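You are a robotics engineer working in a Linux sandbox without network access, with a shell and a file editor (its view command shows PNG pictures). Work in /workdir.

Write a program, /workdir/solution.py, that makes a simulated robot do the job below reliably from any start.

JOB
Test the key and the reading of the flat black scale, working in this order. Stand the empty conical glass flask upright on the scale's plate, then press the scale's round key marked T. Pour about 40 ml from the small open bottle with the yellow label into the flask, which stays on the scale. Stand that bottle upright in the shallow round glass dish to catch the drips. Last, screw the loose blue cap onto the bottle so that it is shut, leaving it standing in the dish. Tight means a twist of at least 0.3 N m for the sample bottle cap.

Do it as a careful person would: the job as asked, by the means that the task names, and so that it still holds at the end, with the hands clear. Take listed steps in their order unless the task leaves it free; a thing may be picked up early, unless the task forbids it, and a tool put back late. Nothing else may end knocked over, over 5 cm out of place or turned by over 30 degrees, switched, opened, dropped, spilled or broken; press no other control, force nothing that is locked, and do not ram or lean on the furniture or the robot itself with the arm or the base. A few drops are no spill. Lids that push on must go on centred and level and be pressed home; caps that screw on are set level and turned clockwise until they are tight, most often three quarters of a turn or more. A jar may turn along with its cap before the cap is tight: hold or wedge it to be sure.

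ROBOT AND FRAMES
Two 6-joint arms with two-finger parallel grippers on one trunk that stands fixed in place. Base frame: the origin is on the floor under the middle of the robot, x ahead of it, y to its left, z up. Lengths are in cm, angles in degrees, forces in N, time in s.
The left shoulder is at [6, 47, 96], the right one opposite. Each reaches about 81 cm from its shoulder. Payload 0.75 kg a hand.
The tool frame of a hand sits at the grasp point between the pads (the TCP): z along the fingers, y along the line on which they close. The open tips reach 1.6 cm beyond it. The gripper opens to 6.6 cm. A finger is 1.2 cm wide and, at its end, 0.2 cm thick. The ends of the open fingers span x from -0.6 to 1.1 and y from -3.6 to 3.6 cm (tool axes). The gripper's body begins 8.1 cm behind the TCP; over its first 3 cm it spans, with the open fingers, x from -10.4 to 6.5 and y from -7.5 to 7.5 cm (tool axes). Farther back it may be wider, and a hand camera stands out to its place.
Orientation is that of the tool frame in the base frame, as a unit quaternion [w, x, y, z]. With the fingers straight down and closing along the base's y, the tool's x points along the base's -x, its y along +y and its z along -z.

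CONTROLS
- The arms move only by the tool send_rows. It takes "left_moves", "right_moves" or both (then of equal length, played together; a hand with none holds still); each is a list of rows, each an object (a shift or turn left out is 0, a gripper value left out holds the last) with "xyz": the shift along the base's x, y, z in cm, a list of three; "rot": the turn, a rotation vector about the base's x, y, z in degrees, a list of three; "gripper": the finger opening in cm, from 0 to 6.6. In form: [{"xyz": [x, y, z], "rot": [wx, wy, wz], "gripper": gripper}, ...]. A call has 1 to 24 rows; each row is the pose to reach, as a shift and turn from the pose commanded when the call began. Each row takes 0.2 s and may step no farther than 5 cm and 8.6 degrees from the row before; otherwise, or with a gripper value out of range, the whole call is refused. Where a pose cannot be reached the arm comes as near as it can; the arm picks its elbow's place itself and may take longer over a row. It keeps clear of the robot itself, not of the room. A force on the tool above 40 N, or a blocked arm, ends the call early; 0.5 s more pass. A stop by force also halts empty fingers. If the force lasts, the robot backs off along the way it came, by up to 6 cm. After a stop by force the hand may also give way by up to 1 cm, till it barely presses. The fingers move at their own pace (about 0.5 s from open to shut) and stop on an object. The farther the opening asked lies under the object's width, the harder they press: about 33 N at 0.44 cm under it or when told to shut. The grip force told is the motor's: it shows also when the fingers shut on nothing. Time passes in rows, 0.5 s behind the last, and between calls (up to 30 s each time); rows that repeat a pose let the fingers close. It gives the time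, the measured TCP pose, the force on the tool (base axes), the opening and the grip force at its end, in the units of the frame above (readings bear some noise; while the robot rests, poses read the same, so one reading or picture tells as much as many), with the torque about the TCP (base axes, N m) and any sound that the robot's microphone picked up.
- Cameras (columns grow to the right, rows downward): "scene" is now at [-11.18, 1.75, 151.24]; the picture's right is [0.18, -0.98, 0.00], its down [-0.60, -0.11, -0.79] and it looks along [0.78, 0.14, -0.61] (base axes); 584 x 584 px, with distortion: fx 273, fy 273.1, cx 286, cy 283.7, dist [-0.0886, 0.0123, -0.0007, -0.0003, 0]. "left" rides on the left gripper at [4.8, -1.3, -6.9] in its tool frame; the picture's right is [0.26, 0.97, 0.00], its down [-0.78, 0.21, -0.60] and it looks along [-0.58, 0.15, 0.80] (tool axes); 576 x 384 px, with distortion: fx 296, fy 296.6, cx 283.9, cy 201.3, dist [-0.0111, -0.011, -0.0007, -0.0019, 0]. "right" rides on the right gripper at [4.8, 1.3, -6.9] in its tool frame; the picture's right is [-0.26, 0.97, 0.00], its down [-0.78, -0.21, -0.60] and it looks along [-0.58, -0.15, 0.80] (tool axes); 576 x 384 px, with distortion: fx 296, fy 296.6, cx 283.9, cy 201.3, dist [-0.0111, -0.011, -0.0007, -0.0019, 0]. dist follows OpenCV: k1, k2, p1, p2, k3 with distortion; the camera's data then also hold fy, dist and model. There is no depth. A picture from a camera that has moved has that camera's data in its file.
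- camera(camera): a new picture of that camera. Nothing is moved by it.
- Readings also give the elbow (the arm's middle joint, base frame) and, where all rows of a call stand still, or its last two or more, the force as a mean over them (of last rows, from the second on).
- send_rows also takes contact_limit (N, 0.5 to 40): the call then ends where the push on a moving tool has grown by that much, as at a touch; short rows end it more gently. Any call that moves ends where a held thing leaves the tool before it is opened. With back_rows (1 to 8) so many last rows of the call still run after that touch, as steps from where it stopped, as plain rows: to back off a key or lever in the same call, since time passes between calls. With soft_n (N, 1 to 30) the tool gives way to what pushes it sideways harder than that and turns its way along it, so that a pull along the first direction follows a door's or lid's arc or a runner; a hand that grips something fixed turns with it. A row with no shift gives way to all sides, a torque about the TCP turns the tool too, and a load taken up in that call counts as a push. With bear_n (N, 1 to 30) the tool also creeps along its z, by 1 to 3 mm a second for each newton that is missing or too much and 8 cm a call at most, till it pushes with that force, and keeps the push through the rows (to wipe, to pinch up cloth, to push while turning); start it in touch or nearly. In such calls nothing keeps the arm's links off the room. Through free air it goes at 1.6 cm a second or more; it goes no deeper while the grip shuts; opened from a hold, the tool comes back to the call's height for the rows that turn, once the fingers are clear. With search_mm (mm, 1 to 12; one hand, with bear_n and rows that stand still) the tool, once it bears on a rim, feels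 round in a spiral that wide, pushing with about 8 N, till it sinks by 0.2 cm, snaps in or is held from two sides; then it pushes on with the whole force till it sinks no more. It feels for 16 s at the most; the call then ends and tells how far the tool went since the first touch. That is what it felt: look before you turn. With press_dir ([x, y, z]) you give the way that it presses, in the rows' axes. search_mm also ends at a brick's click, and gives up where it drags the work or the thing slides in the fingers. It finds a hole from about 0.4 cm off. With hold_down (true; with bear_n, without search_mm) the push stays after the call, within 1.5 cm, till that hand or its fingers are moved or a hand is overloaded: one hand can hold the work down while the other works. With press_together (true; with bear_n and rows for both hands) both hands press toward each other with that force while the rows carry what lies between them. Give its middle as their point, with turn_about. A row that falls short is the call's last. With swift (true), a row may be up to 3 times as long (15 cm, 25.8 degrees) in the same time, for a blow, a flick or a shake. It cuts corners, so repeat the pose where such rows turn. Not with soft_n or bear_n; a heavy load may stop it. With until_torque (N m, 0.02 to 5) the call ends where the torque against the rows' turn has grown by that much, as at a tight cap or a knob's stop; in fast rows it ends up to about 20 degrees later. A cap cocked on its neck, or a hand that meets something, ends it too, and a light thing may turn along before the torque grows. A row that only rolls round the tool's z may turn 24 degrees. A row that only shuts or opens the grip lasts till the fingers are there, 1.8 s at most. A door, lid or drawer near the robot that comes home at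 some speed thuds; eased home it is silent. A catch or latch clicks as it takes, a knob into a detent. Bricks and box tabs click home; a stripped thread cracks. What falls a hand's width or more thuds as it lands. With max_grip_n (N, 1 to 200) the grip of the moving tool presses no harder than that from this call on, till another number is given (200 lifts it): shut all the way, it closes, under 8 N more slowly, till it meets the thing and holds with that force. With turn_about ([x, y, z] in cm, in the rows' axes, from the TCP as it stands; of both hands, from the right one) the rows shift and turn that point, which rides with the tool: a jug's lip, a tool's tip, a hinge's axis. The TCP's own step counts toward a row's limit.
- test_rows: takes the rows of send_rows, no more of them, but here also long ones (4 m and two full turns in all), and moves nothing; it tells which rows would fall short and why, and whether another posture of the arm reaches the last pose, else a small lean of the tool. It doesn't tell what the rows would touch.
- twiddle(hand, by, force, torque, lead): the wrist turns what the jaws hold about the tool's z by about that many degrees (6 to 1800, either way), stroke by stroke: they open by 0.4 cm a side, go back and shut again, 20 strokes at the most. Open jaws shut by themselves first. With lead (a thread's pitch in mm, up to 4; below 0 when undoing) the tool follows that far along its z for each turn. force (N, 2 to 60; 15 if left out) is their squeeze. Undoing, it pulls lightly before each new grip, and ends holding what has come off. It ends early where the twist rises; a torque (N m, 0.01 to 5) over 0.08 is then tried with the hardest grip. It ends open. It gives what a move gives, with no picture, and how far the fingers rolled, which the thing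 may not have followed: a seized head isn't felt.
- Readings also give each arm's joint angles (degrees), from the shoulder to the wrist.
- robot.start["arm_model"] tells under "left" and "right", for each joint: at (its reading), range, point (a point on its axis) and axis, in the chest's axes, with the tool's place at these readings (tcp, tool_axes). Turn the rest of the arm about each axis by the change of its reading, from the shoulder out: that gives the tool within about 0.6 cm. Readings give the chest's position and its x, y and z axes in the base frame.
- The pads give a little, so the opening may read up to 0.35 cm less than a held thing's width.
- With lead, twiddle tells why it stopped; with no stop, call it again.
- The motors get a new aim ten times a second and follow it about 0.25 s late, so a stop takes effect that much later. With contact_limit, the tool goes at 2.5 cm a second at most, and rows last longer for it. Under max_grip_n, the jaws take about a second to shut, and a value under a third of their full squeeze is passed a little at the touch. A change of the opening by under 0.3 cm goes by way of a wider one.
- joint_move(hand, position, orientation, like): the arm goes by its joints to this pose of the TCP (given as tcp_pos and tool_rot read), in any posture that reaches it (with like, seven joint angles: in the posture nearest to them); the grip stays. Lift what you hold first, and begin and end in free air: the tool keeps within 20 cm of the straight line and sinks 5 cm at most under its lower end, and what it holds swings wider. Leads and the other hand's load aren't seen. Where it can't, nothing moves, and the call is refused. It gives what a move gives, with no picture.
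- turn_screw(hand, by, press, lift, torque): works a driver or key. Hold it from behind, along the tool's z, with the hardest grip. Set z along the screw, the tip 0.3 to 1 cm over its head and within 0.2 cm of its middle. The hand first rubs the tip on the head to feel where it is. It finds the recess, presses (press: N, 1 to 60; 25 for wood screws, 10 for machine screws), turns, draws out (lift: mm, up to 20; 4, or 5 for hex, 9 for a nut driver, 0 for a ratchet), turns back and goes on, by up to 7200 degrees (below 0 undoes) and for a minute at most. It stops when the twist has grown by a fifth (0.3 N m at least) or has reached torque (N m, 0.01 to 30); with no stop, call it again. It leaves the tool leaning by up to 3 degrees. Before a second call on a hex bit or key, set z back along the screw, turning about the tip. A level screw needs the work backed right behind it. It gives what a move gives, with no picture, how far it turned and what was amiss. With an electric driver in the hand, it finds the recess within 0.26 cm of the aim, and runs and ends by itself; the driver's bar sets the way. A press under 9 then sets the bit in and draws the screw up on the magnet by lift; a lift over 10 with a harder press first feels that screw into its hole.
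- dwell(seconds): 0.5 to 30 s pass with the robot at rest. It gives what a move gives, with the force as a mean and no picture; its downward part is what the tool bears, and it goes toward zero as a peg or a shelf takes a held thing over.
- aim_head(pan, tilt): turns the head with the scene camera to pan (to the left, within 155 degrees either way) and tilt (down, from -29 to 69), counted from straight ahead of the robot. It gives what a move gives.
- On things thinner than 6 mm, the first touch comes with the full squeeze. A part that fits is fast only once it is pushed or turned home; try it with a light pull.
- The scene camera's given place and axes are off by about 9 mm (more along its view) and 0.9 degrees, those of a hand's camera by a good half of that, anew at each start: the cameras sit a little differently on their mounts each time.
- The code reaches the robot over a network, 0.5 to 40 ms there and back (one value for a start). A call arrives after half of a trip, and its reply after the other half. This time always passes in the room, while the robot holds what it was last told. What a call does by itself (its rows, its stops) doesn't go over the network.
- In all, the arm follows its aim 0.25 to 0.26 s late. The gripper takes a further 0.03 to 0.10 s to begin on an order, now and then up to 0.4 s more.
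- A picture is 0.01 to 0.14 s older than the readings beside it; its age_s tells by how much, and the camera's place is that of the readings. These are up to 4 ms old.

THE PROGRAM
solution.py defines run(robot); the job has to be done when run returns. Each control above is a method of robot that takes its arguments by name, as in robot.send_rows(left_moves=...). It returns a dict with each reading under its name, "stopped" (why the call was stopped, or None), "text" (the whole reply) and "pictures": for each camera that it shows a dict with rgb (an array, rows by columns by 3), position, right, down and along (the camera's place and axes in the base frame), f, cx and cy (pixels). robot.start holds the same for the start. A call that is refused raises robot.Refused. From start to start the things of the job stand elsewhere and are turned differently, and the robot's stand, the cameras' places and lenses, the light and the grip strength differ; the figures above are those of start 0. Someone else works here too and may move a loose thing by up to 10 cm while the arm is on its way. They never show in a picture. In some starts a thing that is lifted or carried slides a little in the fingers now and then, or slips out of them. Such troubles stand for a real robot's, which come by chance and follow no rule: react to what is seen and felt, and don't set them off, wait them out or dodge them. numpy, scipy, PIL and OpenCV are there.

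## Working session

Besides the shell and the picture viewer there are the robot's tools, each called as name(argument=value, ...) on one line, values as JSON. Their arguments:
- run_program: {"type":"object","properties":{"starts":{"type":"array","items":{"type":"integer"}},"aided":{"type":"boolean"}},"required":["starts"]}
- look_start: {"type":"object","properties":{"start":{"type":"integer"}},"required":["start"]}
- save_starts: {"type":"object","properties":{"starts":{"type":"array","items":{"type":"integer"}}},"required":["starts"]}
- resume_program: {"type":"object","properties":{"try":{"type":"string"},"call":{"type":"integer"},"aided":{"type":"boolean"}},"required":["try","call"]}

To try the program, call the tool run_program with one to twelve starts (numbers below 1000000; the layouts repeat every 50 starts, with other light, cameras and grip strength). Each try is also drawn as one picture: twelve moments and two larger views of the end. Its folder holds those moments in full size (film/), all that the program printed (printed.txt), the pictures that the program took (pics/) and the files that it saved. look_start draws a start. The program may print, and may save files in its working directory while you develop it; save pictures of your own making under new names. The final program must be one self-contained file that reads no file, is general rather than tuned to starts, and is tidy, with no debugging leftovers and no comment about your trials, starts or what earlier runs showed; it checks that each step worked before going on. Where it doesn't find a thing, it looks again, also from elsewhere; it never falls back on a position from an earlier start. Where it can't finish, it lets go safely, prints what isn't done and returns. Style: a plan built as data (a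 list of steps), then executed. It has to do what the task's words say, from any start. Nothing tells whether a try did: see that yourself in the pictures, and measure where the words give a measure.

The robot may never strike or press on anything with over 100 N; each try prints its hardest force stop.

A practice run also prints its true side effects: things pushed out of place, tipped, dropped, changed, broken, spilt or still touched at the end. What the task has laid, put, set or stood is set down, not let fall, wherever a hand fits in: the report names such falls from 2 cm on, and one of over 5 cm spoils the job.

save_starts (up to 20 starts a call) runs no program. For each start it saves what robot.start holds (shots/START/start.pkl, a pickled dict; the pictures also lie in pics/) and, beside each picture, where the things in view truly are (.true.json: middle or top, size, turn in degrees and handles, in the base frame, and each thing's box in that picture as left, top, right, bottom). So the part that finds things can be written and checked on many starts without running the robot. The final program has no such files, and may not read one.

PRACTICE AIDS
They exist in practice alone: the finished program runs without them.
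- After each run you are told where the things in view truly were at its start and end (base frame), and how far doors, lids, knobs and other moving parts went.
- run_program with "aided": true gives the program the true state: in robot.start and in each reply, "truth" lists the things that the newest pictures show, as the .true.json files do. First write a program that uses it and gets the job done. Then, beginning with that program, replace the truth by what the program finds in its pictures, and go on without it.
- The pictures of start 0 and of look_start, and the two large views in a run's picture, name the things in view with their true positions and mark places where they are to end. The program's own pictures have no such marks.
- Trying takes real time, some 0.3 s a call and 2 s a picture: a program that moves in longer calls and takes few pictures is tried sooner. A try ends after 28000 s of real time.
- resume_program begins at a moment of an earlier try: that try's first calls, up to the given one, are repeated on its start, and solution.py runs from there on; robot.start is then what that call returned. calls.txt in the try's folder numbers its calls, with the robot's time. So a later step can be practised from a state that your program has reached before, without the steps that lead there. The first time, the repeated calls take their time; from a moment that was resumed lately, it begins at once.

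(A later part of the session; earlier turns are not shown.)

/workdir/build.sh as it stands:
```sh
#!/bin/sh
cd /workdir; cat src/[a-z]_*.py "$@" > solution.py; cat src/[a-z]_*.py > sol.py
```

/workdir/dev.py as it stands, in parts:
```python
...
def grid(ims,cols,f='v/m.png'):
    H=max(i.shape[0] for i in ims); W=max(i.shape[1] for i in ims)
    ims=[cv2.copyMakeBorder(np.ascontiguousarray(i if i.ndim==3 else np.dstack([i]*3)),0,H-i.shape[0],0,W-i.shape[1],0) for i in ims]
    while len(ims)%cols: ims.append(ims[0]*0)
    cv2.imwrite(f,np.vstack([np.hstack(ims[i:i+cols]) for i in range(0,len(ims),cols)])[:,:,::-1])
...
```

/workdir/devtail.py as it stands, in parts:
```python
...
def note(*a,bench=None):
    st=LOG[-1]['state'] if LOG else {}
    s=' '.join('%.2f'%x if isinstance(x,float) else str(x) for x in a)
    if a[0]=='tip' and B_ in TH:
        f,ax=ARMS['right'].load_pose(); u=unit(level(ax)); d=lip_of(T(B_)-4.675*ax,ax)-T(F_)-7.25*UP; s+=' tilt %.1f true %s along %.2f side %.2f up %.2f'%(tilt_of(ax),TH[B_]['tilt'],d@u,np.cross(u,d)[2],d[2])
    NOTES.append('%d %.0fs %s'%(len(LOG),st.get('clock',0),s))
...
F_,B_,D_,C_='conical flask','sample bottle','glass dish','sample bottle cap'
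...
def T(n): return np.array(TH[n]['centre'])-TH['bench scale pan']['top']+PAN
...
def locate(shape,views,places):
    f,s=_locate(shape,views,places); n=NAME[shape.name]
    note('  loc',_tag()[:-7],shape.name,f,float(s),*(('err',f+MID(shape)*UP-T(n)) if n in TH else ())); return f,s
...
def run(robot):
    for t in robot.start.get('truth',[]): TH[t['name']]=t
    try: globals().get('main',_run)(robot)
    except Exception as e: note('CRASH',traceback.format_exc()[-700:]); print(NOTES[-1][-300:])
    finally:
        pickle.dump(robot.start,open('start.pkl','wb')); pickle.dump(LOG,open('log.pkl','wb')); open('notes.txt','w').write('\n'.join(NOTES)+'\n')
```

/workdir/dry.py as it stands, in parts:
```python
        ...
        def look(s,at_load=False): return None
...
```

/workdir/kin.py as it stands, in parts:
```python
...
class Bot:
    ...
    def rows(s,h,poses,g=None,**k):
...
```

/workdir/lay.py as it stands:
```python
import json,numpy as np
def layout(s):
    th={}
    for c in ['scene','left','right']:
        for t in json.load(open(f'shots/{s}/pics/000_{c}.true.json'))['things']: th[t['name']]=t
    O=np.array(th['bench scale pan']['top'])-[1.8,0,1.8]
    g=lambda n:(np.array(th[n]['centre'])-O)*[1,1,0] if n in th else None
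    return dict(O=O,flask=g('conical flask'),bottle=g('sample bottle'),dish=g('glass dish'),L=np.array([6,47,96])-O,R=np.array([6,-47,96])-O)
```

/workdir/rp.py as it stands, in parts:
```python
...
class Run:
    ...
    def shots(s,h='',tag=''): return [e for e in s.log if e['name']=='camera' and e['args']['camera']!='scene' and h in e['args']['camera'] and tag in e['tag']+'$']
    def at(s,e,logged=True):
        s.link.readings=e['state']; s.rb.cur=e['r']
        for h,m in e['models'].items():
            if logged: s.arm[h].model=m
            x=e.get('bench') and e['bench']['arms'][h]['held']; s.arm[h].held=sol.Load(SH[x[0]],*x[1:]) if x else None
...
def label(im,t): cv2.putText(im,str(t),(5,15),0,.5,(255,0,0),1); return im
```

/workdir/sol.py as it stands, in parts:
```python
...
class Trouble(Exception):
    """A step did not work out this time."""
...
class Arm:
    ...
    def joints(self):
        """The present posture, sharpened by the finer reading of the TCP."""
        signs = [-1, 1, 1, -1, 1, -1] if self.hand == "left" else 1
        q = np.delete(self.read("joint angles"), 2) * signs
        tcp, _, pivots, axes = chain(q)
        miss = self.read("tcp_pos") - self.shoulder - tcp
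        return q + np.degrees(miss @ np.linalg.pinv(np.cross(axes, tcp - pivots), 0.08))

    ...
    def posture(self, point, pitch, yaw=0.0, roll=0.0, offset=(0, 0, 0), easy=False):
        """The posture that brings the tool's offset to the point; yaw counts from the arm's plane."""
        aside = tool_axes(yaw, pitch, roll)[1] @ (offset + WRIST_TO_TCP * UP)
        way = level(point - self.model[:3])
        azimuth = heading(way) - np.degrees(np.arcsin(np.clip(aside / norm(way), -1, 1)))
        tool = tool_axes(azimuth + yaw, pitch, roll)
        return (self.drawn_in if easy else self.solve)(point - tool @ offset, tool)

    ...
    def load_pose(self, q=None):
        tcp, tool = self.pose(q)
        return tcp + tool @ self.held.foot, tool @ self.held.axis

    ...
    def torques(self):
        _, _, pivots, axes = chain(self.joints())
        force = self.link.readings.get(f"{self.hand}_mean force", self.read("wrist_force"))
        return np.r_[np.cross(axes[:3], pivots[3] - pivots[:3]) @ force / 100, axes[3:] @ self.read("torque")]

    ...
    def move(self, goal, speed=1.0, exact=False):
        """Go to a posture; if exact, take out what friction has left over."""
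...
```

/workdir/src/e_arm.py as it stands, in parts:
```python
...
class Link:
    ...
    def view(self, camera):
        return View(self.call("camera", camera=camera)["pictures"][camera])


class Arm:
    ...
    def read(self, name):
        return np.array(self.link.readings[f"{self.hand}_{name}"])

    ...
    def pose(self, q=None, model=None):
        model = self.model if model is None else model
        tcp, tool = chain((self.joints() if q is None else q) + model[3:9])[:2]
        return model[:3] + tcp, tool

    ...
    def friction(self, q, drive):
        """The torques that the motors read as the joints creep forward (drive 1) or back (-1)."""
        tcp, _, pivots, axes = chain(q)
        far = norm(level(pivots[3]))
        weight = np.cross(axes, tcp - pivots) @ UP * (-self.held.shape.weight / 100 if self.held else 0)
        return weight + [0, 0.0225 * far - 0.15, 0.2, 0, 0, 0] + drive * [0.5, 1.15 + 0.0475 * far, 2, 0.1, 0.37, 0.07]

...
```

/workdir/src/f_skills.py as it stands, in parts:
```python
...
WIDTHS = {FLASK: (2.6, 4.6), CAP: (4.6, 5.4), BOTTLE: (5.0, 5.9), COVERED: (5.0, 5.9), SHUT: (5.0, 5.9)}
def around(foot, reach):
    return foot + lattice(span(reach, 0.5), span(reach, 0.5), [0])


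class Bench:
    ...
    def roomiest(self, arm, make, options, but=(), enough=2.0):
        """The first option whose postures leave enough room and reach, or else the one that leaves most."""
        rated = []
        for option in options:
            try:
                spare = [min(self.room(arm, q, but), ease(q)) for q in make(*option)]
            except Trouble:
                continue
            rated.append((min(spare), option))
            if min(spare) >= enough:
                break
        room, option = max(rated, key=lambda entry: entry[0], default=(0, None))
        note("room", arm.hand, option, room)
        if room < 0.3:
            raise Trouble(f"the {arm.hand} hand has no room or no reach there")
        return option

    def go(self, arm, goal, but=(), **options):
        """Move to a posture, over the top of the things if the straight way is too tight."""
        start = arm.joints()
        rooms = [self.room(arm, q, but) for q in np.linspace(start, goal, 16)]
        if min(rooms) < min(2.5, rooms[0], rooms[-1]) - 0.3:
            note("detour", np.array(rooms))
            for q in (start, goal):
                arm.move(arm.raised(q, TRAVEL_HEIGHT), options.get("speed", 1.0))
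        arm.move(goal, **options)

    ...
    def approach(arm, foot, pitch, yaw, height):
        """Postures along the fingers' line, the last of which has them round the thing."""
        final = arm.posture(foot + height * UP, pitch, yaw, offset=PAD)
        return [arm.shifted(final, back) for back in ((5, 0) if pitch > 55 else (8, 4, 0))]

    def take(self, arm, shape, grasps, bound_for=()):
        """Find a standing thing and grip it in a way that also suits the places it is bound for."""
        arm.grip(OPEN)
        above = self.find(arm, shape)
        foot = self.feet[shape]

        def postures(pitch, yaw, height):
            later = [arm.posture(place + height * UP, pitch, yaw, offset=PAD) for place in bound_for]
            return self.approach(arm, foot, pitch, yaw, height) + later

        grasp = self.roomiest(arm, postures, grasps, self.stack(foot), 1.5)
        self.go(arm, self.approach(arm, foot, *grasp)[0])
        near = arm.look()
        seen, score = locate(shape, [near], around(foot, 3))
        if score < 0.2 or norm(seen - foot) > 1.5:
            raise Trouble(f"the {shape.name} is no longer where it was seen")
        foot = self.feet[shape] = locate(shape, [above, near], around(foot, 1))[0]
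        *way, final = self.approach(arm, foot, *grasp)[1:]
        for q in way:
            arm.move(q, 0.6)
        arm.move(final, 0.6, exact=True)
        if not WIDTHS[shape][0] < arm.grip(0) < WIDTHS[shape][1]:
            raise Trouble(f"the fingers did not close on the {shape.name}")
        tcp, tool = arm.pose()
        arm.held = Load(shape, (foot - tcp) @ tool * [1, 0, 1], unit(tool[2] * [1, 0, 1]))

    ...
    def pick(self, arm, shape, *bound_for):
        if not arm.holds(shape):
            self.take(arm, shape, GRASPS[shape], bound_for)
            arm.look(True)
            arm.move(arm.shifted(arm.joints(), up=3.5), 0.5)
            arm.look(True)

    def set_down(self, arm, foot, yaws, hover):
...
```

```bash
cd /workdir && sed -i "s/note('CRASH',traceback.format_exc()\[-700:\]); print(NOTES\[-1\]\[-300:\])/note('CRASH','\/'.join('%s:%d'%(f.name,f.lineno) for f in traceback.extract_tb(e.__traceback__)[1:]),repr(e)); print(NOTES[-1])/" devtail.py; grep -v '^ *File\|^    \|^Trace' runs/026_start12/notes.txt | cut -c1-170
```

```text
0 0s STEP calibrate
19 43s sightings 7 [ 3.91 -0.96  0.05 -0.73 -0.05  0.07  2.65 -0.05 -0.68  0.    0.14 -0.2  -0.11  0.02  0.11]
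19 43s STEP survey
25 50s   loc survey/spot bottle [  3.92 -29.58   0.  ] 0.40 err [ 0.22  0.02 -0.03]
25 50s   loc survey/spot dish [-11.96 -27.54   0.  ] 0.54 err [0.24 0.06 0.05]
25 50s   loc survey/spot cap [-16.46  -4.96   0.  ] 0.41 err [0.04 0.04 0.05]
25 50s STEP calibrate
44 94s sightings 7 [ 2.49 -0.57 -0.01 -0.29  0.16 -0.36  0.92 -3.65 -3.94  0.1  -0.26 -0.13  0.04  0.2  -0.37]
44 94s STEP survey
50 102s   loc survey/spot flask [-6.04 19.2   0.  ] 0.56 err [0.16 0.   0.05]
50 102s STEP stand_flask
51 104s room left (np.float64(20.5), 75, 0, 0) 3.44
53 106s   loc stand_flask/pick/take/find flask [-6.04 19.16  0.  ] 0.64 err [ 0.16 -0.04  0.05]
53 106s room left (14, 20, 12.0) 2.46
53 106s detour [7.09 6.61 5.57 5.19 5.44 5.67 5.94 5.61 5.2  4.76 4.45 3.72 3.09 2.03 3.11 5.48]
58 116s   loc stand_flask/pick/take flask [-6.08 19.36  0.  ] 0.19 err [0.12 0.16 0.05]
58 116s TROUBLE the flask is no longer where it was seen
58 116s STEP stand_flask
59 117s room left (np.float64(20.5), 75, 0, 0) 3.44
62 125s   loc stand_flask/pick/take/find flask [-6.   19.12  0.  ] 0.65 err [ 0.2  -0.08  0.05]
62 125s room left (14, 20, 12.0) 2.46
62 125s detour [6.66 6.24 5.31 4.86 5.15 5.67 5.75 5.39 5.   4.73 4.3  3.8  3.22 2.11 3.09 5.48]
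67 135s   loc stand_flask/pick/take flask [-5.88 19.2   0.  ] 0.21 err [0.32 0.   0.05]
67 135s   loc stand_flask/pick/take flask [-6.   19.16  0.  ] 0.50 err [ 0.2  -0.04  0.05]
72 143s   exact stand_flask/pick/take 4 [-0.33  0.04  1.5 ]
74 145s   held flask err [ 0.19 -0.07 -0.05] tilt 0.58 0 op 3.58
76 147s   held flask err [ 0.12 -0.02 -0.03] tilt 2.33 2 op 3.58
76 147s room left (20,) 1.50
76 147s detour [6.82 5.57 4.29 2.96 1.6  0.38 0.6  0.81 1.   1.17 1.32 1.47 1.61 1.74 1.87 2.  ]
83 164s   exact stand_flask/set_down/lower 4 [-0.3   0.58  3.47]
84 164s   held flask err [ 0.17 -0.06  0.16] tilt 2.44 3 op 3.58
85 166s down 0.60 [-0.04  0.77  5.23] [-0.54 -1.5  -1.31 -0.07  0.42 -0.05]
86 166s   held flask err [ 0.13 -0.12  0.07] tilt 4.55 5 op 3.58
87 167s   moved conical flask [ 1.2 -1.  -4.6] 0
90 173s room left (np.float64(22.3), 75, 0, 0) 3.44
90 173s   moved conical flask [4.1 2.5 0. ] 0
93 180s   loc stand_flask/find flask [ 4.78 -0.4   1.8 ] 0.54 err [ 0.18 -0.1   0.05]
93 180s room left (np.float64(22.3), 75, 0, 0) 3.44
95 182s   loc stand_flask/find flask [ 4.9 -0.4  1.8] 0.58 err [ 0.3  -0.1   0.05]
95 182s STEP press_key
97 184s room right (np.float64(22.3), 75, 0, 0) 3.39
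99 186s   loc press_key/find flask [ 4.82 -0.14  1.8 ] 0.57 err [0.22 0.16 0.05]
100 188s room right (55, 0) 2.03
104 195s   exact press_key/go 4 [-0.02 -0.26  2.75]
108 202s   exact press_key/go 4 [ 0.14 -0.01  2.83]
109 204s key [0.54 0.33 3.24]
110 205s key [0.4  0.08 2.82]
111 207s key [0.52 0.12 2.52]
112 209s key [0.46 0.1  2.25]
113 211s key [0.37 0.17 1.43]
114 212s key [0.32 0.3  1.23]
115 214s key [0.44 0.18 0.47]
119 220s STEP pour
120 222s room right (np.float64(15.35), 75, 0, 0) 3.39
122 225s   loc pour/pick/take/find bottle [  3.92 -29.66   0.  ] 0.53 err [ 0.22 -0.06 -0.03]
122 225s room right (30, 24, 3.0) 2.24
122 225s detour [6.22 5.41 4.91 4.68 4.07 3.82 3.65 3.37 3.04 2.87 2.35 1.45 0.83 1.12 2.42 4.35]
126 233s   loc pour/pick/take bottle [  1.26 -30.54   0.  ] 0.37 err [-2.44 -0.94 -0.03]
126 233s TROUBLE the bottle is no longer where it was seen
126 233s STEP pour
127 235s room right (np.float64(15.35), 75, 0, 0) 3.39
127 235s detour [4.   2.15 1.21 1.42 1.66 2.15 2.86 3.18 3.64 3.58 3.56 3.7  4.04 4.48 4.97 5.77]
131 243s   loc pour/pick/take/find bottle [  3.96 -29.62   0.  ] 0.52 err [ 0.26 -0.02 -0.03]
131 243s room right (30, 24, 3.0) 2.23
131 243s detour [6.46 5.57 5.   4.72 4.13 3.79 3.62 3.34 3.11 2.89 2.31 1.43 0.79 1.07 2.4  4.35]
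135 252s   loc pour/pick/take bottle [  4.04 -29.54   0.  ] 0.37 err [ 0.34  0.06 -0.03]
135 252s   loc pour/pick/take bottle [  3.96 -29.58   0.  ] 0.48 err [ 0.26  0.02 -0.03]
140 260s   exact pour/pick/take 4 [-0.05 -0.23  2.  ]
142 262s   held bottle err [ 0.24  0.01 -0.02] tilt 0.74 0 op 5.53
144 265s   held bottle err [0.25 0.08 0.04] tilt 3.15 2 op 5.53
144 265s ready [ 40.74  47.52  39.99 -47.94  22.88 -33.6 ]
158 296s   exact pour 13 [-0.44 -0.52  3.89]
159 296s   held bottle err [0.24 0.24 0.07] tilt 54.46 54 op 5.48
162 302s   held bottle err [ 0.15  0.32 -0.11] tilt 63.03 62 op 5.47
162 302s tip 63 [ 40.06  44.93  39.   -29.2   30.9  -40.8 ] tilt 63.0 true 62 along -0.11 side 1.38 up 2.82
164 304s   held bottle err [ 0.16  0.23 -0.1 ] tilt 66.41 65 op 5.47
164 304s tip 66 [ 40.06  44.88  39.01 -29.2   30.82 -44.7 ] tilt 66.4 true 65 along -0.01 side 1.38 up 2.63
166 306s   held bottle err [ 0.18  0.32 -0.08] tilt 75.76 75 op 5.47
166 306s tip 76 [ 40.04  44.91  38.68 -29.6   30.57 -55.1 ] tilt 75.8 true 75 along -0.12 side 1.62 up 2.21
176 312s   held bottle err [ 0.12  0.25 -0.16] tilt 80.53 79 op 5.47
176 312s tip 81 [ 40.03  44.8   38.95 -29.09  30.57 -61.4 ] tilt 80.5 true 79 along -0.07 side 1.69 up 1.79
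186 319s   held bottle err [ 0.15  0.26 -0.13] tilt 64.75 64 op 5.47
186 319s tip 64 [ 40.09  44.71  38.94 -29.2   32.16 -43.  ] tilt 64.7 true 64 along -0.18 side 1.55 up 2.67
188 322s STEP stand_bottle
188 322s room right (np.float64(10.5), 60, 0, 0) 4.65
197 338s   held bottle err [ 0.39  0.19 -0.26] tilt 32.20 30 op 5.45
197 338s   loc stand_bottle/find dish [-12.08 -27.7    0.  ] 0.47 err [ 0.12 -0.1   0.05]
197 338s room right (-24,) 2.47
197 338s detour [4.24 2.66 1.3  0.8  0.67 0.79 1.   1.26 1.55 1.84 2.11 2.34 2.5  2.57 2.54 2.4 ]
206 360s   exact stand_bottle/set_down/lower 4 [0.2  0.03 1.76]
207 360s   held bottle err [0.55 0.05 0.05] tilt 2.39 5 op 5.45
208 362s down 0.60 [0.42 0.21 1.84] [-0.44 -1.43 -1.56  0.06 -0.37  0.05]
209 362s   held bottle err [0.47 0.03 0.04] tilt 2.37 4 op 5.45
213 369s room right (np.float64(15.75), 75, 0, 0) 4.27
213 369s detour [3.74 2.34 1.07 0.86 1.11 1.21 1.59 2.05 2.32 2.38 2.31 2.24 2.34 2.77 3.58 4.27]
217 377s   loc stand_bottle/find bottle [-11.84 -27.12   0.4 ] 0.52 err [ 0.06  0.08 -0.02]
217 377s   loc stand_bottle dish [-12.   -27.66   0.  ] 0.42 err [ 0.2  -0.06  0.05]
217 377s STEP lay_cap
219 382s room right (np.float64(8.5), 75, 0, 0) 4.27
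221 385s   loc lay_cap/pick/take/find cap [-16.58  -5.04   0.  ] 0.54 err [-0.08 -0.04  0.05]
221 385s room right (80, 0, 1.45) 1.90
223 387s   loc lay_cap/pick/take cap [-16.62  -5.08   0.  ] 0.52 err [-0.12 -0.08  0.05]
223 387s   loc lay_cap/pick/take cap [-16.58  -5.04   0.  ] 0.58 err [-0.08 -0.04  0.05]
227 395s   exact lay_cap/pick/take 4 [0.08 0.46 2.72]
228 396s TROUBLE the fingers did not close on the cap
228 396s CRASH on.py", line 1116, in run
<run_path>.Trouble: the fingers did not close on the cap
```

```bash
cd /workdir && for s in 4 35 37 21; do echo == $s; grep '^[0-9]' runs/026_start$s/notes.txt | grep -v CRASH | tail -9 | cut -c1-150; grep sightings runs/026_start$s/notes.txt; done; echo == 33; grep 'tip\|pour\|lay_cap' runs/026_start33/notes.txt | cut -c1-170
```

```text
== 4
119 216s TROUBLE the bottle is no longer where it was seen
119 216s STEP pour
120 217s room right (np.float64(15.35), 75, 0, 0) 4.27
120 217s detour [4.14 2.18 0.91 0.88 1.16 1.84 2.36 2.61 2.97 3.16 3.2  3.19 2.84 2.6  3.23 4.27]
124 226s   loc pour/pick/take/find bottle [  0.76 -22.62   0.  ] 0.57 err [-0.14 -0.02 -0.03]
124 226s room right (30, 24, 3.0) 1.72
124 226s detour [5.5  4.13 3.12 2.75 3.18 3.12 3.09 2.92 2.56 2.05 1.64 0.89 0.3  0.71 2.26 4.34]
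128 235s   loc pour/pick/take bottle [  2.34 -21.26   0.  ] 0.36 err [ 1.44  1.34 -0.03]
128 235s TROUBLE the bottle is no longer where it was seen
19 43s sightings 7 [ 0.12 -0.28  0.01  0.4   0.32 -0.43 -2.02 -0.12 -0.67 -0.63 -0.57  0.76  0.29 -0.18  0.09]
44 95s sightings 7 [ 0.61 -0.69  0.02 -1.09 -0.    0.05  2.8  -0.29  0.89 -0.52 -0.03  0.67 -0.15 -0.09  0.08]
== 35
67 135s   loc stand_flask/pick/take flask [-4.68 21.8   0.  ] 0.18 err [1.92 2.2  0.05]
67 135s TROUBLE the flask is no longer where it was seen
67 135s STEP stand_flask
68 136s room left (np.float64(20.5), 75, 0, 0) 4.50
71 144s   loc stand_flask/pick/take/find flask [-6.34 19.46  0.  ] 0.60 err [ 0.26 -0.14  0.05]
71 144s room left (14, 20, 12.0) 2.12
71 144s detour [6.17 5.99 5.06 4.69 4.93 5.4  5.7  5.43 5.06 4.53 4.18 3.38 2.79 1.94 3.17 5.48]
76 154s   loc stand_flask/pick/take flask [-7.58 20.46  0.  ] 0.20 err [-0.98  0.86  0.05]
76 154s TROUBLE the flask is no longer where it was seen
19 43s sightings 7 [ 0.04 -0.63 -0.01  2.09  0.19  0.08 -2.32 -0.54 -0.21  0.13 -0.27 -0.36 -1.34 -0.07 -0.1 ]
44 95s sightings 7 [-1.85 -0.44  0.12  1.86 -0.13 -0.18 -2.14  0.1  -0.64 -0.08  0.31  1.12 -0.41 -0.06 -0.11]
== 37
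120 230s key [0.29 0.21 1.44]
124 236s STEP pour
125 238s room right (np.float64(15.35), 75, 0, 0) 3.36
128 244s   loc pour/pick/take/find bottle [  3.84 -22.82   0.  ] 0.42 err [-0.06 -0.02 -0.03]
128 244s room right (30, 24, 3.0) 2.58
130 248s   loc pour/pick/take bottle [  4.38 -22.7    0.  ] 0.41 err [ 0.48  0.1  -0.03]
130 248s   loc pour/pick/take bottle [  4.14 -22.82   0.  ] 0.42 err [ 0.24 -0.02 -0.03]
135 257s   exact pour/pick/take 4 [-0.01 -0.11  2.99]
136 259s TROUBLE the fingers did not close on the bottle
19 43s sightings 7 [-3.65  2.08 -0.09 -0.98  0.09  0.26 -0.94 -0.87 -1.47  0.3   0.62  0.   -0.22 -0.19  0.14]
44 95s sightings 6 [-1.36  1.86  0.08 -1.41  0.04  0.33  0.92  0.28  0.92 -0.3   0.37  0.91 -0.09  0.11 -0.3 ]
== 21
61 118s room left (42, 26, 12.0) 1.64
63 121s   loc stand_flask/pick/take flask [-0.5  35.86  0.  ] 0.45 err [ 0.3  -0.04  0.05]
63 121s   loc stand_flask/pick/take flask [-0.58 35.86  0.  ] 0.53 err [ 0.22 -0.04  0.05]
68 129s   exact stand_flask/pick/take 4 [-0.03  0.03  1.39]
70 130s   held flask err [ 0.22 -0.06 -0.05] tilt 0.33 0 op 3.56
72 132s   held flask err [ 0.17 -0.05 -0.06] tilt 2.05 2 op 3.56
72 132s room left (0,) 1.50
73 135s STOPPED stand_flask/set_down/go stopped in row 14 (left hand): the held thing left the tool; the commanded pose is now the measured one
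73 135s TROUBLE the left arm stopped in row 14 (left hand): the held thing left the tool; the commanded pose is now the measured one
19 43s sightings 7 [-1.62 -0.99  0.03 -2.55  0.02 -0.67  4.16  3.17 -0.38  0.29 -0.24 -1.12  0.16 -0.23  0.19]
45 96s sightings 7 [-0.36 -0.3   0.05 -2.18 -0.06  0.16  1.51 -1.17 -1.04 -0.06  0.38  0.23 -0.09  0.39 -0.44]
== 33
105 190s STEP pour
108 196s   loc pour/pick/take/find bottle [ -9.12 -13.66   0.  ] 0.57 err [ 0.18  0.14 -0.03]
112 205s   loc pour/pick/take bottle [ -9.2 -13.9   0. ] 0.42 err [ 0.1  -0.1  -0.03]
112 205s   loc pour/pick/take bottle [ -9.2  -13.86   0.  ] 0.52 err [ 0.1  -0.06 -0.03]
117 212s   exact pour/pick/take 4 [-0.04 -0.27  1.4 ]
127 232s   exact pour 5 [-0.45 -0.6   3.92]
131 240s tip 63 [ 53.47  28.15  67.35 -36.8   22.64 -26.3 ] tilt 62.8 true 63 along -0.40 side 1.14 up 3.05
133 242s tip 66 [ 53.67  28.13  67.33 -36.    23.82 -31.2 ] tilt 66.1 true 66 along -0.25 side 1.34 up 2.35
135 244s tip 76 [ 53.65  28.14  67.31 -36.99  22.49 -41.4 ] tilt 75.7 true 76 along -0.10 side 1.53 up 1.91
145 250s tip 81 [ 53.62  28.05  67.34 -39.09  21.83 -44.9 ] tilt 80.7 true 81 along -0.17 side 1.54 up 1.98
155 256s tip 64 [ 53.66  27.97  67.28 -34.81  24.3  -30.5 ] tilt 64.3 true 64 along -0.24 side 1.42 up 2.51
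179 304s STEP lay_cap
183 311s   loc lay_cap/pick/take/find cap [-16.5   -5.12   0.  ] 0.54 err [-0.   -0.12  0.05]
186 316s   loc lay_cap/pick/take cap [-16.54  -5.08   0.  ] 0.52 err [-0.04 -0.08  0.05]
186 316s   loc lay_cap/pick/take cap [-16.54  -5.08   0.  ] 0.58 err [-0.04 -0.08  0.05]
190 323s   exact lay_cap/pick/take 4 [-0.07  0.4   2.71]
  File "solution.py", line 984, in lay_cap
```

```bash
cd /workdir && python3 - <<'E'
from rp import *
r=Run('026_start12'); a=r.arm['right']
for e in r.log[99:110]:
    r.at(e); rows=e['args'].get('right_moves')
    print(e['i'],e['tag'],a.joints(),a.torques(),len(rows),np.array(rows[-1].get('xyz',0)),np.array(rows[-1].get('rot',0)))
print(e['r']['text'])
E
```

```text
100 press_key/grip [40.87  9.49 65.02 -2.71 89.82  0.6 ] [-0.27 -1.6   1.95  0.09 -0.34 -0.02] 3 0 0
101 press_key/go [43.95 24.39 68.25 -2.91 49.34  0.5 ] [-0.59 -2.75 -1.73  0.04  0.36  0.03] 13 [ 9.07 12.43 -9.92] [ 14.7  -16.37   4.97]
102 press_key/go [43.96 24.41 68.23 -2.31 49.52  0.4 ] [ 0.03 -2.09  0.16  0.06  0.4   0.05] 5 [ 0.03 -0.07  0.2 ] [ 0.21  0.21 -0.24]
103 press_key/go [43.97 24.67 68.05 -2.81 49.95  0.8 ] [-0.07 -2.22  0.17  0.09 -0.02  0.04] 5 [-0.04 -0.07 -0.32] [-0.39  0.33 -0.17]
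104 press_key/go [43.96 24.67 68.53 -2.71 49.23  0.9 ] [ 0.04 -1.02 -1.37 -0.11  0.04 -0.09] 4 [0.01 0.05 0.04] [ 0.4  -0.15 -0.03]
105 press_key/go [43.87 26.97 75.69 -2.81 39.2   0.7 ] [-0.15 -2.54 -2.14  0.07  0.37  0.04] 7 [ 0.27  0.43 -6.04] [-0.2  -0.08  0.69]
106 press_key/go [43.93 27.04 75.84 -2.69 39.22  0.8 ] [-0.47 -1.88 -1.77  0.07  0.38  0.03] 5 [-0.11  0.03  0.16] [ 0.01  0.21 -0.02]
107 press_key/go [43.93 26.99 75.91 -2.52 39.91  0.8 ] [-0.03 -0.94 -1.3  -0.13  0.15 -0.1 ] 4 [ 0.02 -0.06  0.01] [-0.09  0.27 -0.13]
108 press_key/go [44.   27.14 75.88 -2.6  39.5   0.6 ] [-0.18 -2.09  0.25 -0.05 -0.36 -0.03] 4 [ 0.15  0.17 -0.25] [-0.05 -0.3   0.23]
109 press_key [43.97 27.93 76.22 -2.6  37.51  0.5 ] [-0.18 -2.47 -1.78  0.09  0.37  0.08] 7 [ 0.13  0.04 -0.87] [ 0.23 -0.38  0.1 ]
110 press_key [43.84 27.88 76.84 -2.39 37.53  0.7 ] [-0.1  -1.78 -1.26 -0.08 -0.34 -0.04] 6 [-0.18 -0.22 -0.31] [-0.21  0.43 -0.2 ]
clock: 205.2
left_tcp_pos: [38.03, 11.54, 111.02]
left_tool_rot: [0.136, 0.432, 0.889, -0.063]
left_wrist_force: [-1.6, 2.7, -0.8]
left_mean force: [-2.48, 3.25, -0.44]
left_torque: [0.03, 0.09, 0.0]
left_opening: 6.57
left_gripper_force: 0.1
left_joint angles: [47.5, 13.0, 0.0, 65.1, 1.0, 84.8, -4.3]
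left_elbow: [14.51, 37.79, 123.91]
right_tcp_pos: [50.02, -5.41, 96.32]
right_tool_rot: [0.306, -0.358, 0.875, 0.107]
right_wrist_force: [-2.7, -2.2, 2.6]
right_mean force: [0.93, 0.6, 4.05]
right_torque: [0.18, -0.3, 0.0]
right_opening: 0.0
right_gripper_force: 24.1
right_joint angles: [43.8, 27.9, 0.0, 76.8, -2.4, 37.5, 0.7]
right_elbow: [19.91, -33.6, 119.69]
right joints allow a turn about the tool's z of: [170.0, -170.0]
chest position: [-0.0, 0.02, 96.0]
chest axes: [[1.0, 0.0, 0.0], [0.0, 1.0, 0.0], [0.0, 0.0, 1.0]]
head pan, tilt: [-6.7, 47.0]
```

```bash
cd /workdir && sed -i 's/0.2, 0, 0, 0\] + drive \* \[/0.2, 0, 0, 0] - drive * [/' src/e_arm.py && grep -n "drive \*" src/e_arm.py && ./build.sh devtail.py && python3 - <<'E'
from rp import *
r=Run('026_start21'); a=r.arm['left']
for e in r.log[68:]:
    r.at(e); print(e['i'],e['tag'],a.pose()[0],a.read('opening'),a.read('gripper_force'),r.T(e,F_),e['th'][F_]['tilt'],e['state']['clock'])
rows=e['args']['left_moves']; print(len(rows),[np.round(x['xyz'],1).tolist() for x in rows[::3]])
print([ (k,v) for k,v in e['r'].items() if not k.startswith(('left','right','truth','text','chest','head'))])
ims=[]
for n in('026_start12','026_start4','026_start35','026_start33'):
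    r=Run(n)
    for e in r.shots('','take$')[:1]+r.shots('right','pour/pick/take$')[:1]:
        ims.append(label(r.view(e).rgb.astype(np.uint8),n+e['tag']))
grid(ims[:6],3)
E
```

```text
138:        return weight + [0, 0.0225 * far - 0.15, 0.2, 0, 0, 0] - drive * [0.5, 1.15 + 0.0475 * far, 2, 0.1, 0.37, 0.07]
69 stand_flask/pick/take/grip [-0.89 35.91 13.97] 3.56 32.8 [-0.8 35.9  7.3] 0 130.0
70 stand_flask/pick [-0.89 35.91 13.97] 3.56 32.8 [-0.8 35.9  7.3] 0 130.0
71 stand_flask/pick [-0.81 35.73 15.57] 3.56 33.1 [-0.9 35.8  8.9] 2 131.7
72 stand_flask/pick [-0.81 35.73 15.57] 3.56 33.1 [-0.9 35.8  8.9] 2 131.7
73 stand_flask/set_down/go [ 3.57 20.89 19.08] 0.0 23.1 [ 3.1 27.2  7.2] 0 134.9
17 [[-0.0, -0.1, -0.4], [1.1, -2.5, 0.4], [2.7, -7.2, 1.7], [4.0, -12.5, 2.8], [4.5, -16.2, 3.3], [4.6, -17.0, 3.4]]
[('stopped', 'stopped in row 14 (left hand): the held thing left the tool; the commanded pose is now the measured one'), ('clock', 134.9), ('stopped in row 14 (left hand)', 'the held thing left the tool; the commanded pose is now the measured one')]
```

View /workdir/v/m.png

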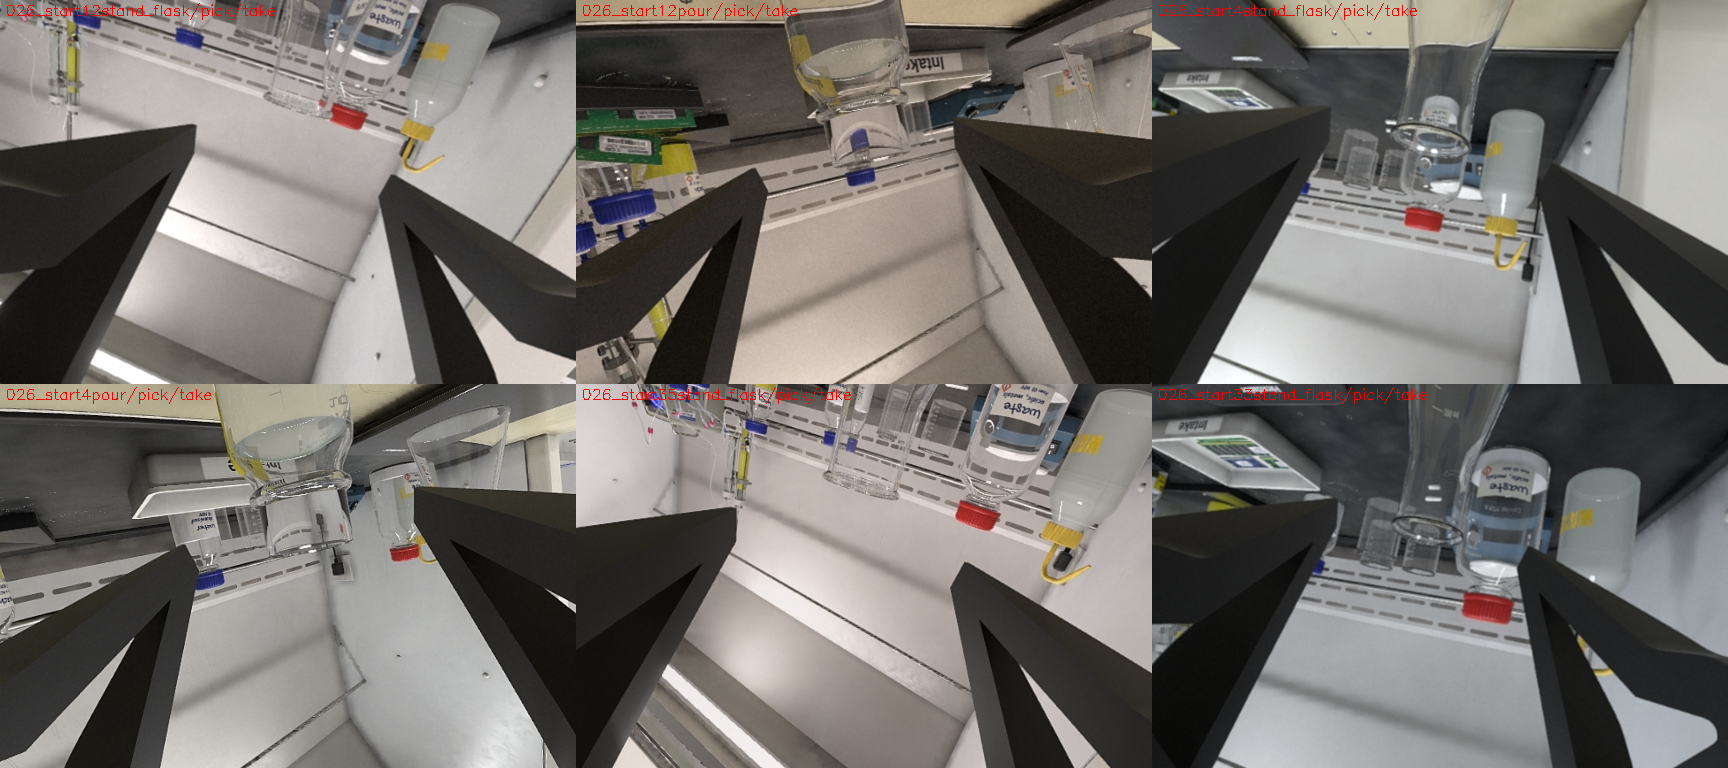

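```bash
cd /workdir && python3 - <<'E'
p='src/f_skills.py'; s=open(p).read()
a=s.index("        self.go(arm, self.approach(arm, foot, *grasp)[0])"); b=s.index("        if not WIDTHS[shape][0]")
s=s[:a]+'''        standoff = arm.pose(self.approach(arm, foot, *grasp)[0])[0]
        self.go(arm, arm.posture(standoff, max(grasp[0], 58), grasp[1], easy=True))
        near = arm.look()
        locate(shape, [near], around(foot, 3))
        if locate(shape, [near], around(foot, 0))[1] < 0.25:
            raise Trouble(f"the {shape.name} is no longer where it was seen")
        foot = self.feet[shape] = locate(shape, [above, near], around(foot, 0.5))[0]
        *way, final = self.approach(arm, foot, *grasp)
        for q in way:
            arm.move(q, 0.8)
        arm.move(final, 0.6, exact=True)
'''+s[b:]
s=s.replace('''                arm.look(True)
                return
        raise Trouble(f"the {arm.held.shape.name} met nothing to stand on")''','''                arm.look(True)
                if abs(arm.load_pose()[0][2] - foot[2]) < 0.8:
                    return
        raise Trouble(f"the {arm.held.shape.name} did not come to stand where it should")''')
s=s.replace('''note("detour", np.array(rooms))''','''note("detour", min(rooms))''').replace('''        note("room", arm.hand, option, room)
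''','''        if room < 2.6: note("room", arm.hand, np.array(option), room)
''')
open(p,'w').write(s)
E
./build.sh devtail.py; python3 dry.py 35,37,4,21 1 | sort -n | cut -c1-230
```

```text
4 n 103 q3 60 q5 17 0.8 pour move [ 46.  25.  79. -80.  21.  18.] low 1.0 tighten | spot [0. 0. 0.]
21 n 117 q3 52 q5 17 0.8 pour move [  45.   13.   99. -109.   17.   44.] low 1.0 tighten | spot [-1.  4.  0.]
35 n 122 q3 55 q5 17 -0.1 pour move [  40.   15.   96. -114.   18.   48.] low 1.0 tighten | spot [-8. 14.  0.]
37 n 137 q3 39 q5 10 -0.2 pour move [ 41.  54.  39. -95.  17.  33.] low 1.0 tighten | spot [-4.  4.  0.]
```

run_program(starts=[4,37,21,35], aided=true)

```text
start 4: the program ran to its end; ended at 326 s after 208 calls; force stops 0; side effects: none; picture: runs/027_start4/film.png
truly, at the start (base frame, cm): conical flask middle [45.4, 29.2, 97.2], turned 124.0 degrees; bench scale pan top [50.8, 0.0, 91.8], turned -90.0 degrees; bench scale tare button middle [40.4, -5.5, 91.9], slid to -0.0 (shut 0.0, open 0.2); sample bottle middle [49.9, -22.6, 94.7], turned 54.0 degrees; glass dish middle [36.7, -20.3, 90.7], turned 16.0 degrees; hood light switch middle [50.9, 45.0, 130.0], turned to 14.0 degrees (shut -14.0, open 14.0); fan switch middle [50.9, 45.0, 137.0], turned to 14.0 degrees (shut -14.0, open 14.0); memory module middle [68.8, -45.9, 93.3], turned -116.0 degrees
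truly, at the end (base frame, cm): conical flask middle [50.7, -0.2, 99.0], turned 102.0 degrees; bench scale pan top [50.8, 0.0, 91.8], turned -90.0 degrees; bench scale tare button middle [40.4, -5.5, 91.9], slid to -0.0 (shut 0.0, open 0.2); sample bottle middle [37.2, -20.1, 95.1], turned 35.0 degrees; glass dish middle [36.7, -20.3, 90.7], turned 16.0 degrees; sample bottle cap middle [38.0, -19.6, 100.0], turned -109.0 degrees; hood light switch middle [50.9, 45.0, 130.0], turned to 14.0 degrees (shut -14.0, open 14.0); fan switch middle [50.9, 45.0, 137.0], turned to 14.0 degrees (shut -14.0, open 14.0); bench scale middle [49.0, 0.0, 90.9], turned -90.0 degrees; waste bottle cap middle [71.5, 21.5, 106.4], turned -90.0 degrees; waste bottle middle [71.5, 21.5, 98.6], turned -90.0 degrees; memory module middle [66.2, -14.5, 90.5], turned -85.0 degrees; wash bottle middle [72.6, 32.5, 100.5], turned -30.0 degrees; memory module middle [67.9, -42.8, 91.9], turned -116.0 degrees; intake tray middle [69.5, -15.0, 91.6], turned -86.0 degrees; memory module middle [69.6, -15.2, 90.5], turned -87.0 degrees
truly, parts that move: bench scale tare button slides from 0 (shut) to 2 (open) mm: -0 at the start, -0 to 2 on the way, -0 at the end; hood light switch turns from -14 (shut) to 14 (open) degrees: 14 at the start, 14 to 14 on the way, 14 at the end; fan switch turns from -14 (shut) to 14 (open) degrees: 14 at the start, 14 to 14 on the way, 14 at the end; stirrer switch turns from -14 (shut) to 14 (open) degrees: -14 at the start, -14 to -14 on the way, -14 at the end; stirrer speed dial turns from 0 (shut) to 270 (open) degrees: 0 at the start, 0 to 0 on the way, 0 at the end
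208 326s CRASH run:1054/lay_cap:993/find:764 Trouble('the covered bottle is not to be seen')

start 37: the program ran to its end; ended at 345 s after 214 calls; force stops 0; side effects: sample bottle/cap is still touched; picture: runs/027_start37/film.png
truly, at the start (base frame, cm): conical flask middle [62.3, 24.2, 97.2], turned -123.0 degrees; bench scale pan top [65.8, 5.0, 91.8], turned -90.0 degrees; sample bottle middle [67.9, -17.8, 94.7], turned -14.0 degrees; glass dish middle [52.1, -19.6, 90.7], turned -24.0 degrees; hood light switch middle [65.9, 50.0, 130.0], turned to 14.0 degrees (shut -14.0, open 14.0); fan switch middle [65.9, 50.0, 137.0], turned to 14.0 degrees (shut -14.0, open 14.0)
truly, at the end (base frame, cm): conical flask middle [62.9, 2.7, 99.0], turned -135.0 degrees; bench scale pan top [65.8, 5.0, 91.8], turned -90.0 degrees; bench scale tare button middle [55.4, -0.5, 91.9], slid to -0.0 (shut 0.0, open 0.2); sample bottle middle [52.7, -19.5, 95.0], turned -44.0 degrees; glass dish middle [52.1, -19.6, 90.7], turned -24.0 degrees; sample bottle cap middle [53.3, -19.1, 100.7], turned -107.0 degrees; hood light switch middle [65.9, 50.0, 130.0], turned to 14.0 degrees (shut -14.0, open 14.0); bench scale middle [64.0, 5.0, 90.9], turned -90.0 degrees; fan switch middle [65.9, 50.0, 137.0], turned to 14.0 degrees (shut -14.0, open 14.0); intake tray middle [84.5, -10.0, 91.6], turned -86.0 degrees; memory module middle [84.6, -10.2, 90.5], turned -87.0 degrees; memory module middle [82.9, -37.8, 91.9], turned -116.0 degrees; laptop memory module middle [88.3, -13.5, 90.5], turned -84.0 degrees; memory module middle [83.5, -39.0, 91.9], turned -116.0 degrees; memory module middle [83.8, -40.9, 93.3], turned -116.0 degrees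; waste bottle cap middle [86.5, 26.5, 106.4], turned -90.0 degrees
truly, parts that move: hood light switch turns from -14 (shut) to 14 (open) degrees: 14 at the start, 14 to 14 on the way, 14 at the end; fan switch turns from -14 (shut) to 14 (open) degrees: 14 at the start, 14 to 14 on the way, 14 at the end; bench scale tare button slides from 0 (shut) to 2 (open) mm: -0 at the start, -0 to 1.3 on the way, -0 at the end; stirrer speed dial turns from 0 (shut) to 270 (open) degrees: 0 at the start, 0 to 0 on the way, 0 at the end; right waste cupboard door turns from 0 (shut) to 108 (open) degrees: 0 at the start, 0 to 0 on the way, 0 at the end
214 345s CRASH run:1054/lay_cap:989/set_down:815/lower:828 Trouble('the cap did not come to stand where it should')

start 21: the program ran to its end; ended at 140 s after 77 calls; force stops 0; side effects: flask is still touched; picture: runs/027_start21/film.png
truly, at the start (base frame, cm): conical flask middle [38.7, 22.3, 97.2], turned 77.0 degrees; bench scale pan top [45.8, -5.0, 91.8], turned -90.0 degrees; sample bottle middle [50.7, -20.2, 94.7], turned 154.0 degrees; glass dish middle [29.2, -28.5, 90.7], turned 159.0 degrees; hood light switch middle [45.9, 40.0, 130.0], turned to 14.0 degrees (shut -14.0, open 14.0); fan switch middle [45.9, 40.0, 137.0], turned to 14.0 degrees (shut -14.0, open 14.0); memory module middle [62.9, -47.8, 91.9], turned -116.0 degrees; memory module middle [63.8, -50.9, 93.3], turned -116.0 degrees; memory module middle [63.5, -49.0, 91.9], turned -116.0 degrees; memory module middle [64.9, -51.3, 92.0], turned -116.0 degrees; white vent plug middle [70.0, -50.0, 101.4], turned -90.0 degrees; slotted board rack middle [64.4, -49.7, 91.5], turned -116.0 degrees; bluish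 PTFE tubing middle [71.9, -48.5, 105.7]; white vent plug middle [70.8, -55.2, 103.4], turned -90.0 degrees; memory module middle [66.9, -49.7, 91.9], turned -116.0 degrees; sample bottle cap middle [27.5, -10.0, 91.2], turned -90.0 degrees
truly, at the end (base frame, cm): conical flask middle [45.7, -4.8, 99.2], turned 54.0 degrees; bench scale pan top [45.8, -5.0, 91.8], turned -90.0 degrees; sample bottle middle [50.7, -20.2, 94.7], turned 154.0 degrees; glass dish middle [29.2, -28.5, 90.7], turned 159.0 degrees; bench scale middle [44.0, -5.0, 90.9], turned -90.0 degrees; sample bottle cap middle [27.5, -10.0, 91.2], turned -90.0 degrees; memory module middle [61.2, -19.5, 90.5], turned -85.0 degrees; intake tray middle [64.5, -20.0, 91.6], turned -86.0 degrees; memory module middle [64.6, -20.2, 90.5], turned -87.0 degrees; laptop memory module middle [67.8, -15.5, 90.5], turned -86.0 degrees; waste bottle cap middle [66.5, 16.5, 106.4], turned -90.0 degrees; waste bottle middle [66.5, 16.5, 98.6], turned -90.0 degrees; short stir bar middle [72.0, 6.0, 90.4], turned -90.0 degrees; laptop memory module middle [68.3, -23.5, 90.5], turned -84.0 degrees; long stir bar middle [76.0, 5.0, 90.4], turned -90.0 degrees; lab beaker middle [81.0, -5.0, 94.7], turned 80.0 degrees
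truly, parts that move: hood light switch turns from -14 (shut) to 14 (open) degrees: 14 at the start, 14 to 14 on the way, 14 at the end; fan switch turns from -14 (shut) to 14 (open) degrees: 14 at the start, 14 to 14 on the way, 14 at the end; bench scale tare button slides from 0 (shut) to 2 (open) mm: -0 at the start, -0 to -0 on the way, -0 at the end; stirrer switch turns from -14 (shut) to 14 (open) degrees: -14 at the start, -14 to -14 on the way, -14 at the end; stirrer speed dial turns from 0 (shut) to 270 (open) degrees: 0 at the start, 0 to 0 on the way, 0 at the end
77 140s CRASH run:1054/stand_flask:890/set_down:815/lower:828 Trouble('the flask did not come to stand where it should')

start 35: the program ran to its end; ended at 325 s after 204 calls; force stops 0; side effects: none; picture: runs/027_start35/film.png
truly, at the start (base frame, cm): conical flask middle [42.4, 9.6, 97.2], turned 36.0 degrees; bench scale pan top [50.8, -10.0, 91.8], turned -90.0 degrees; bench scale tare button middle [40.4, -15.5, 91.9], slid to -0.0 (shut 0.0, open 0.2); sample bottle middle [55.0, -34.6, 94.7], turned 61.0 degrees; glass dish middle [41.9, -35.9, 90.7], turned -95.0 degrees; hood light switch middle [50.9, 35.0, 130.0], turned to 14.0 degrees (shut -14.0, open 14.0); fan switch middle [50.9, 35.0, 137.0], turned to 14.0 degrees (shut -14.0, open 14.0); sample bottle cap middle [32.5, -15.0, 91.2], turned -90.0 degrees
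truly, at the end (base frame, cm): conical flask middle [50.8, -10.0, 99.0], turned 32.0 degrees; bench scale pan top [50.8, -10.0, 91.8], turned -90.0 degrees; bench scale tare button middle [40.4, -15.5, 91.9], slid to -0.0 (shut 0.0, open 0.2); sample bottle middle [42.3, -36.0, 95.1], turned 58.0 degrees; glass dish middle [41.9, -35.9, 90.7], turned -95.0 degrees; sample bottle cap middle [42.7, -35.9, 99.9], turned -111.0 degrees; hood light switch middle [50.9, 35.0, 130.0], turned to 14.0 degrees (shut -14.0, open 14.0); bench scale middle [49.0, -10.0, 90.9], turned -90.0 degrees; fan switch middle [50.9, 35.0, 137.0], turned to 14.0 degrees (shut -14.0, open 14.0); memory module middle [66.2, -24.5, 90.5], turned -85.0 degrees; intake tray middle [69.5, -25.0, 91.6], turned -86.0 degrees; memory module middle [69.6, -25.2, 90.5], turned -87.0 degrees; memory module middle [67.9, -52.8, 91.9], turned -116.0 degrees; memory module middle [68.5, -54.0, 91.9], turned -116.0 degrees; memory module middle [68.8, -55.9, 93.3], turned -116.0 degrees; waste bottle cap middle [71.5, 11.5, 106.4], turned -90.0 degrees
truly, parts that move: bench scale tare button slides from 0 (shut) to 2 (open) mm: -0 at the start, -0 to 1.5 on the way, -0 at the end; hood light switch turns from -14 (shut) to 14 (open) degrees: 14 at the start, 14 to 14 on the way, 14 at the end; fan switch turns from -14 (shut) to 14 (open) degrees: 14 at the start, 14 to 14 on the way, 14 at the end; stirrer speed dial turns from 0 (shut) to 270 (open) degrees: 0 at the start, 0 to 0 on the way, 0 at the end
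204 325s CRASH run:1054/bring_near:1036/slide:1020/take:788 Trouble('the covered bottle is no longer where it was seen')
```

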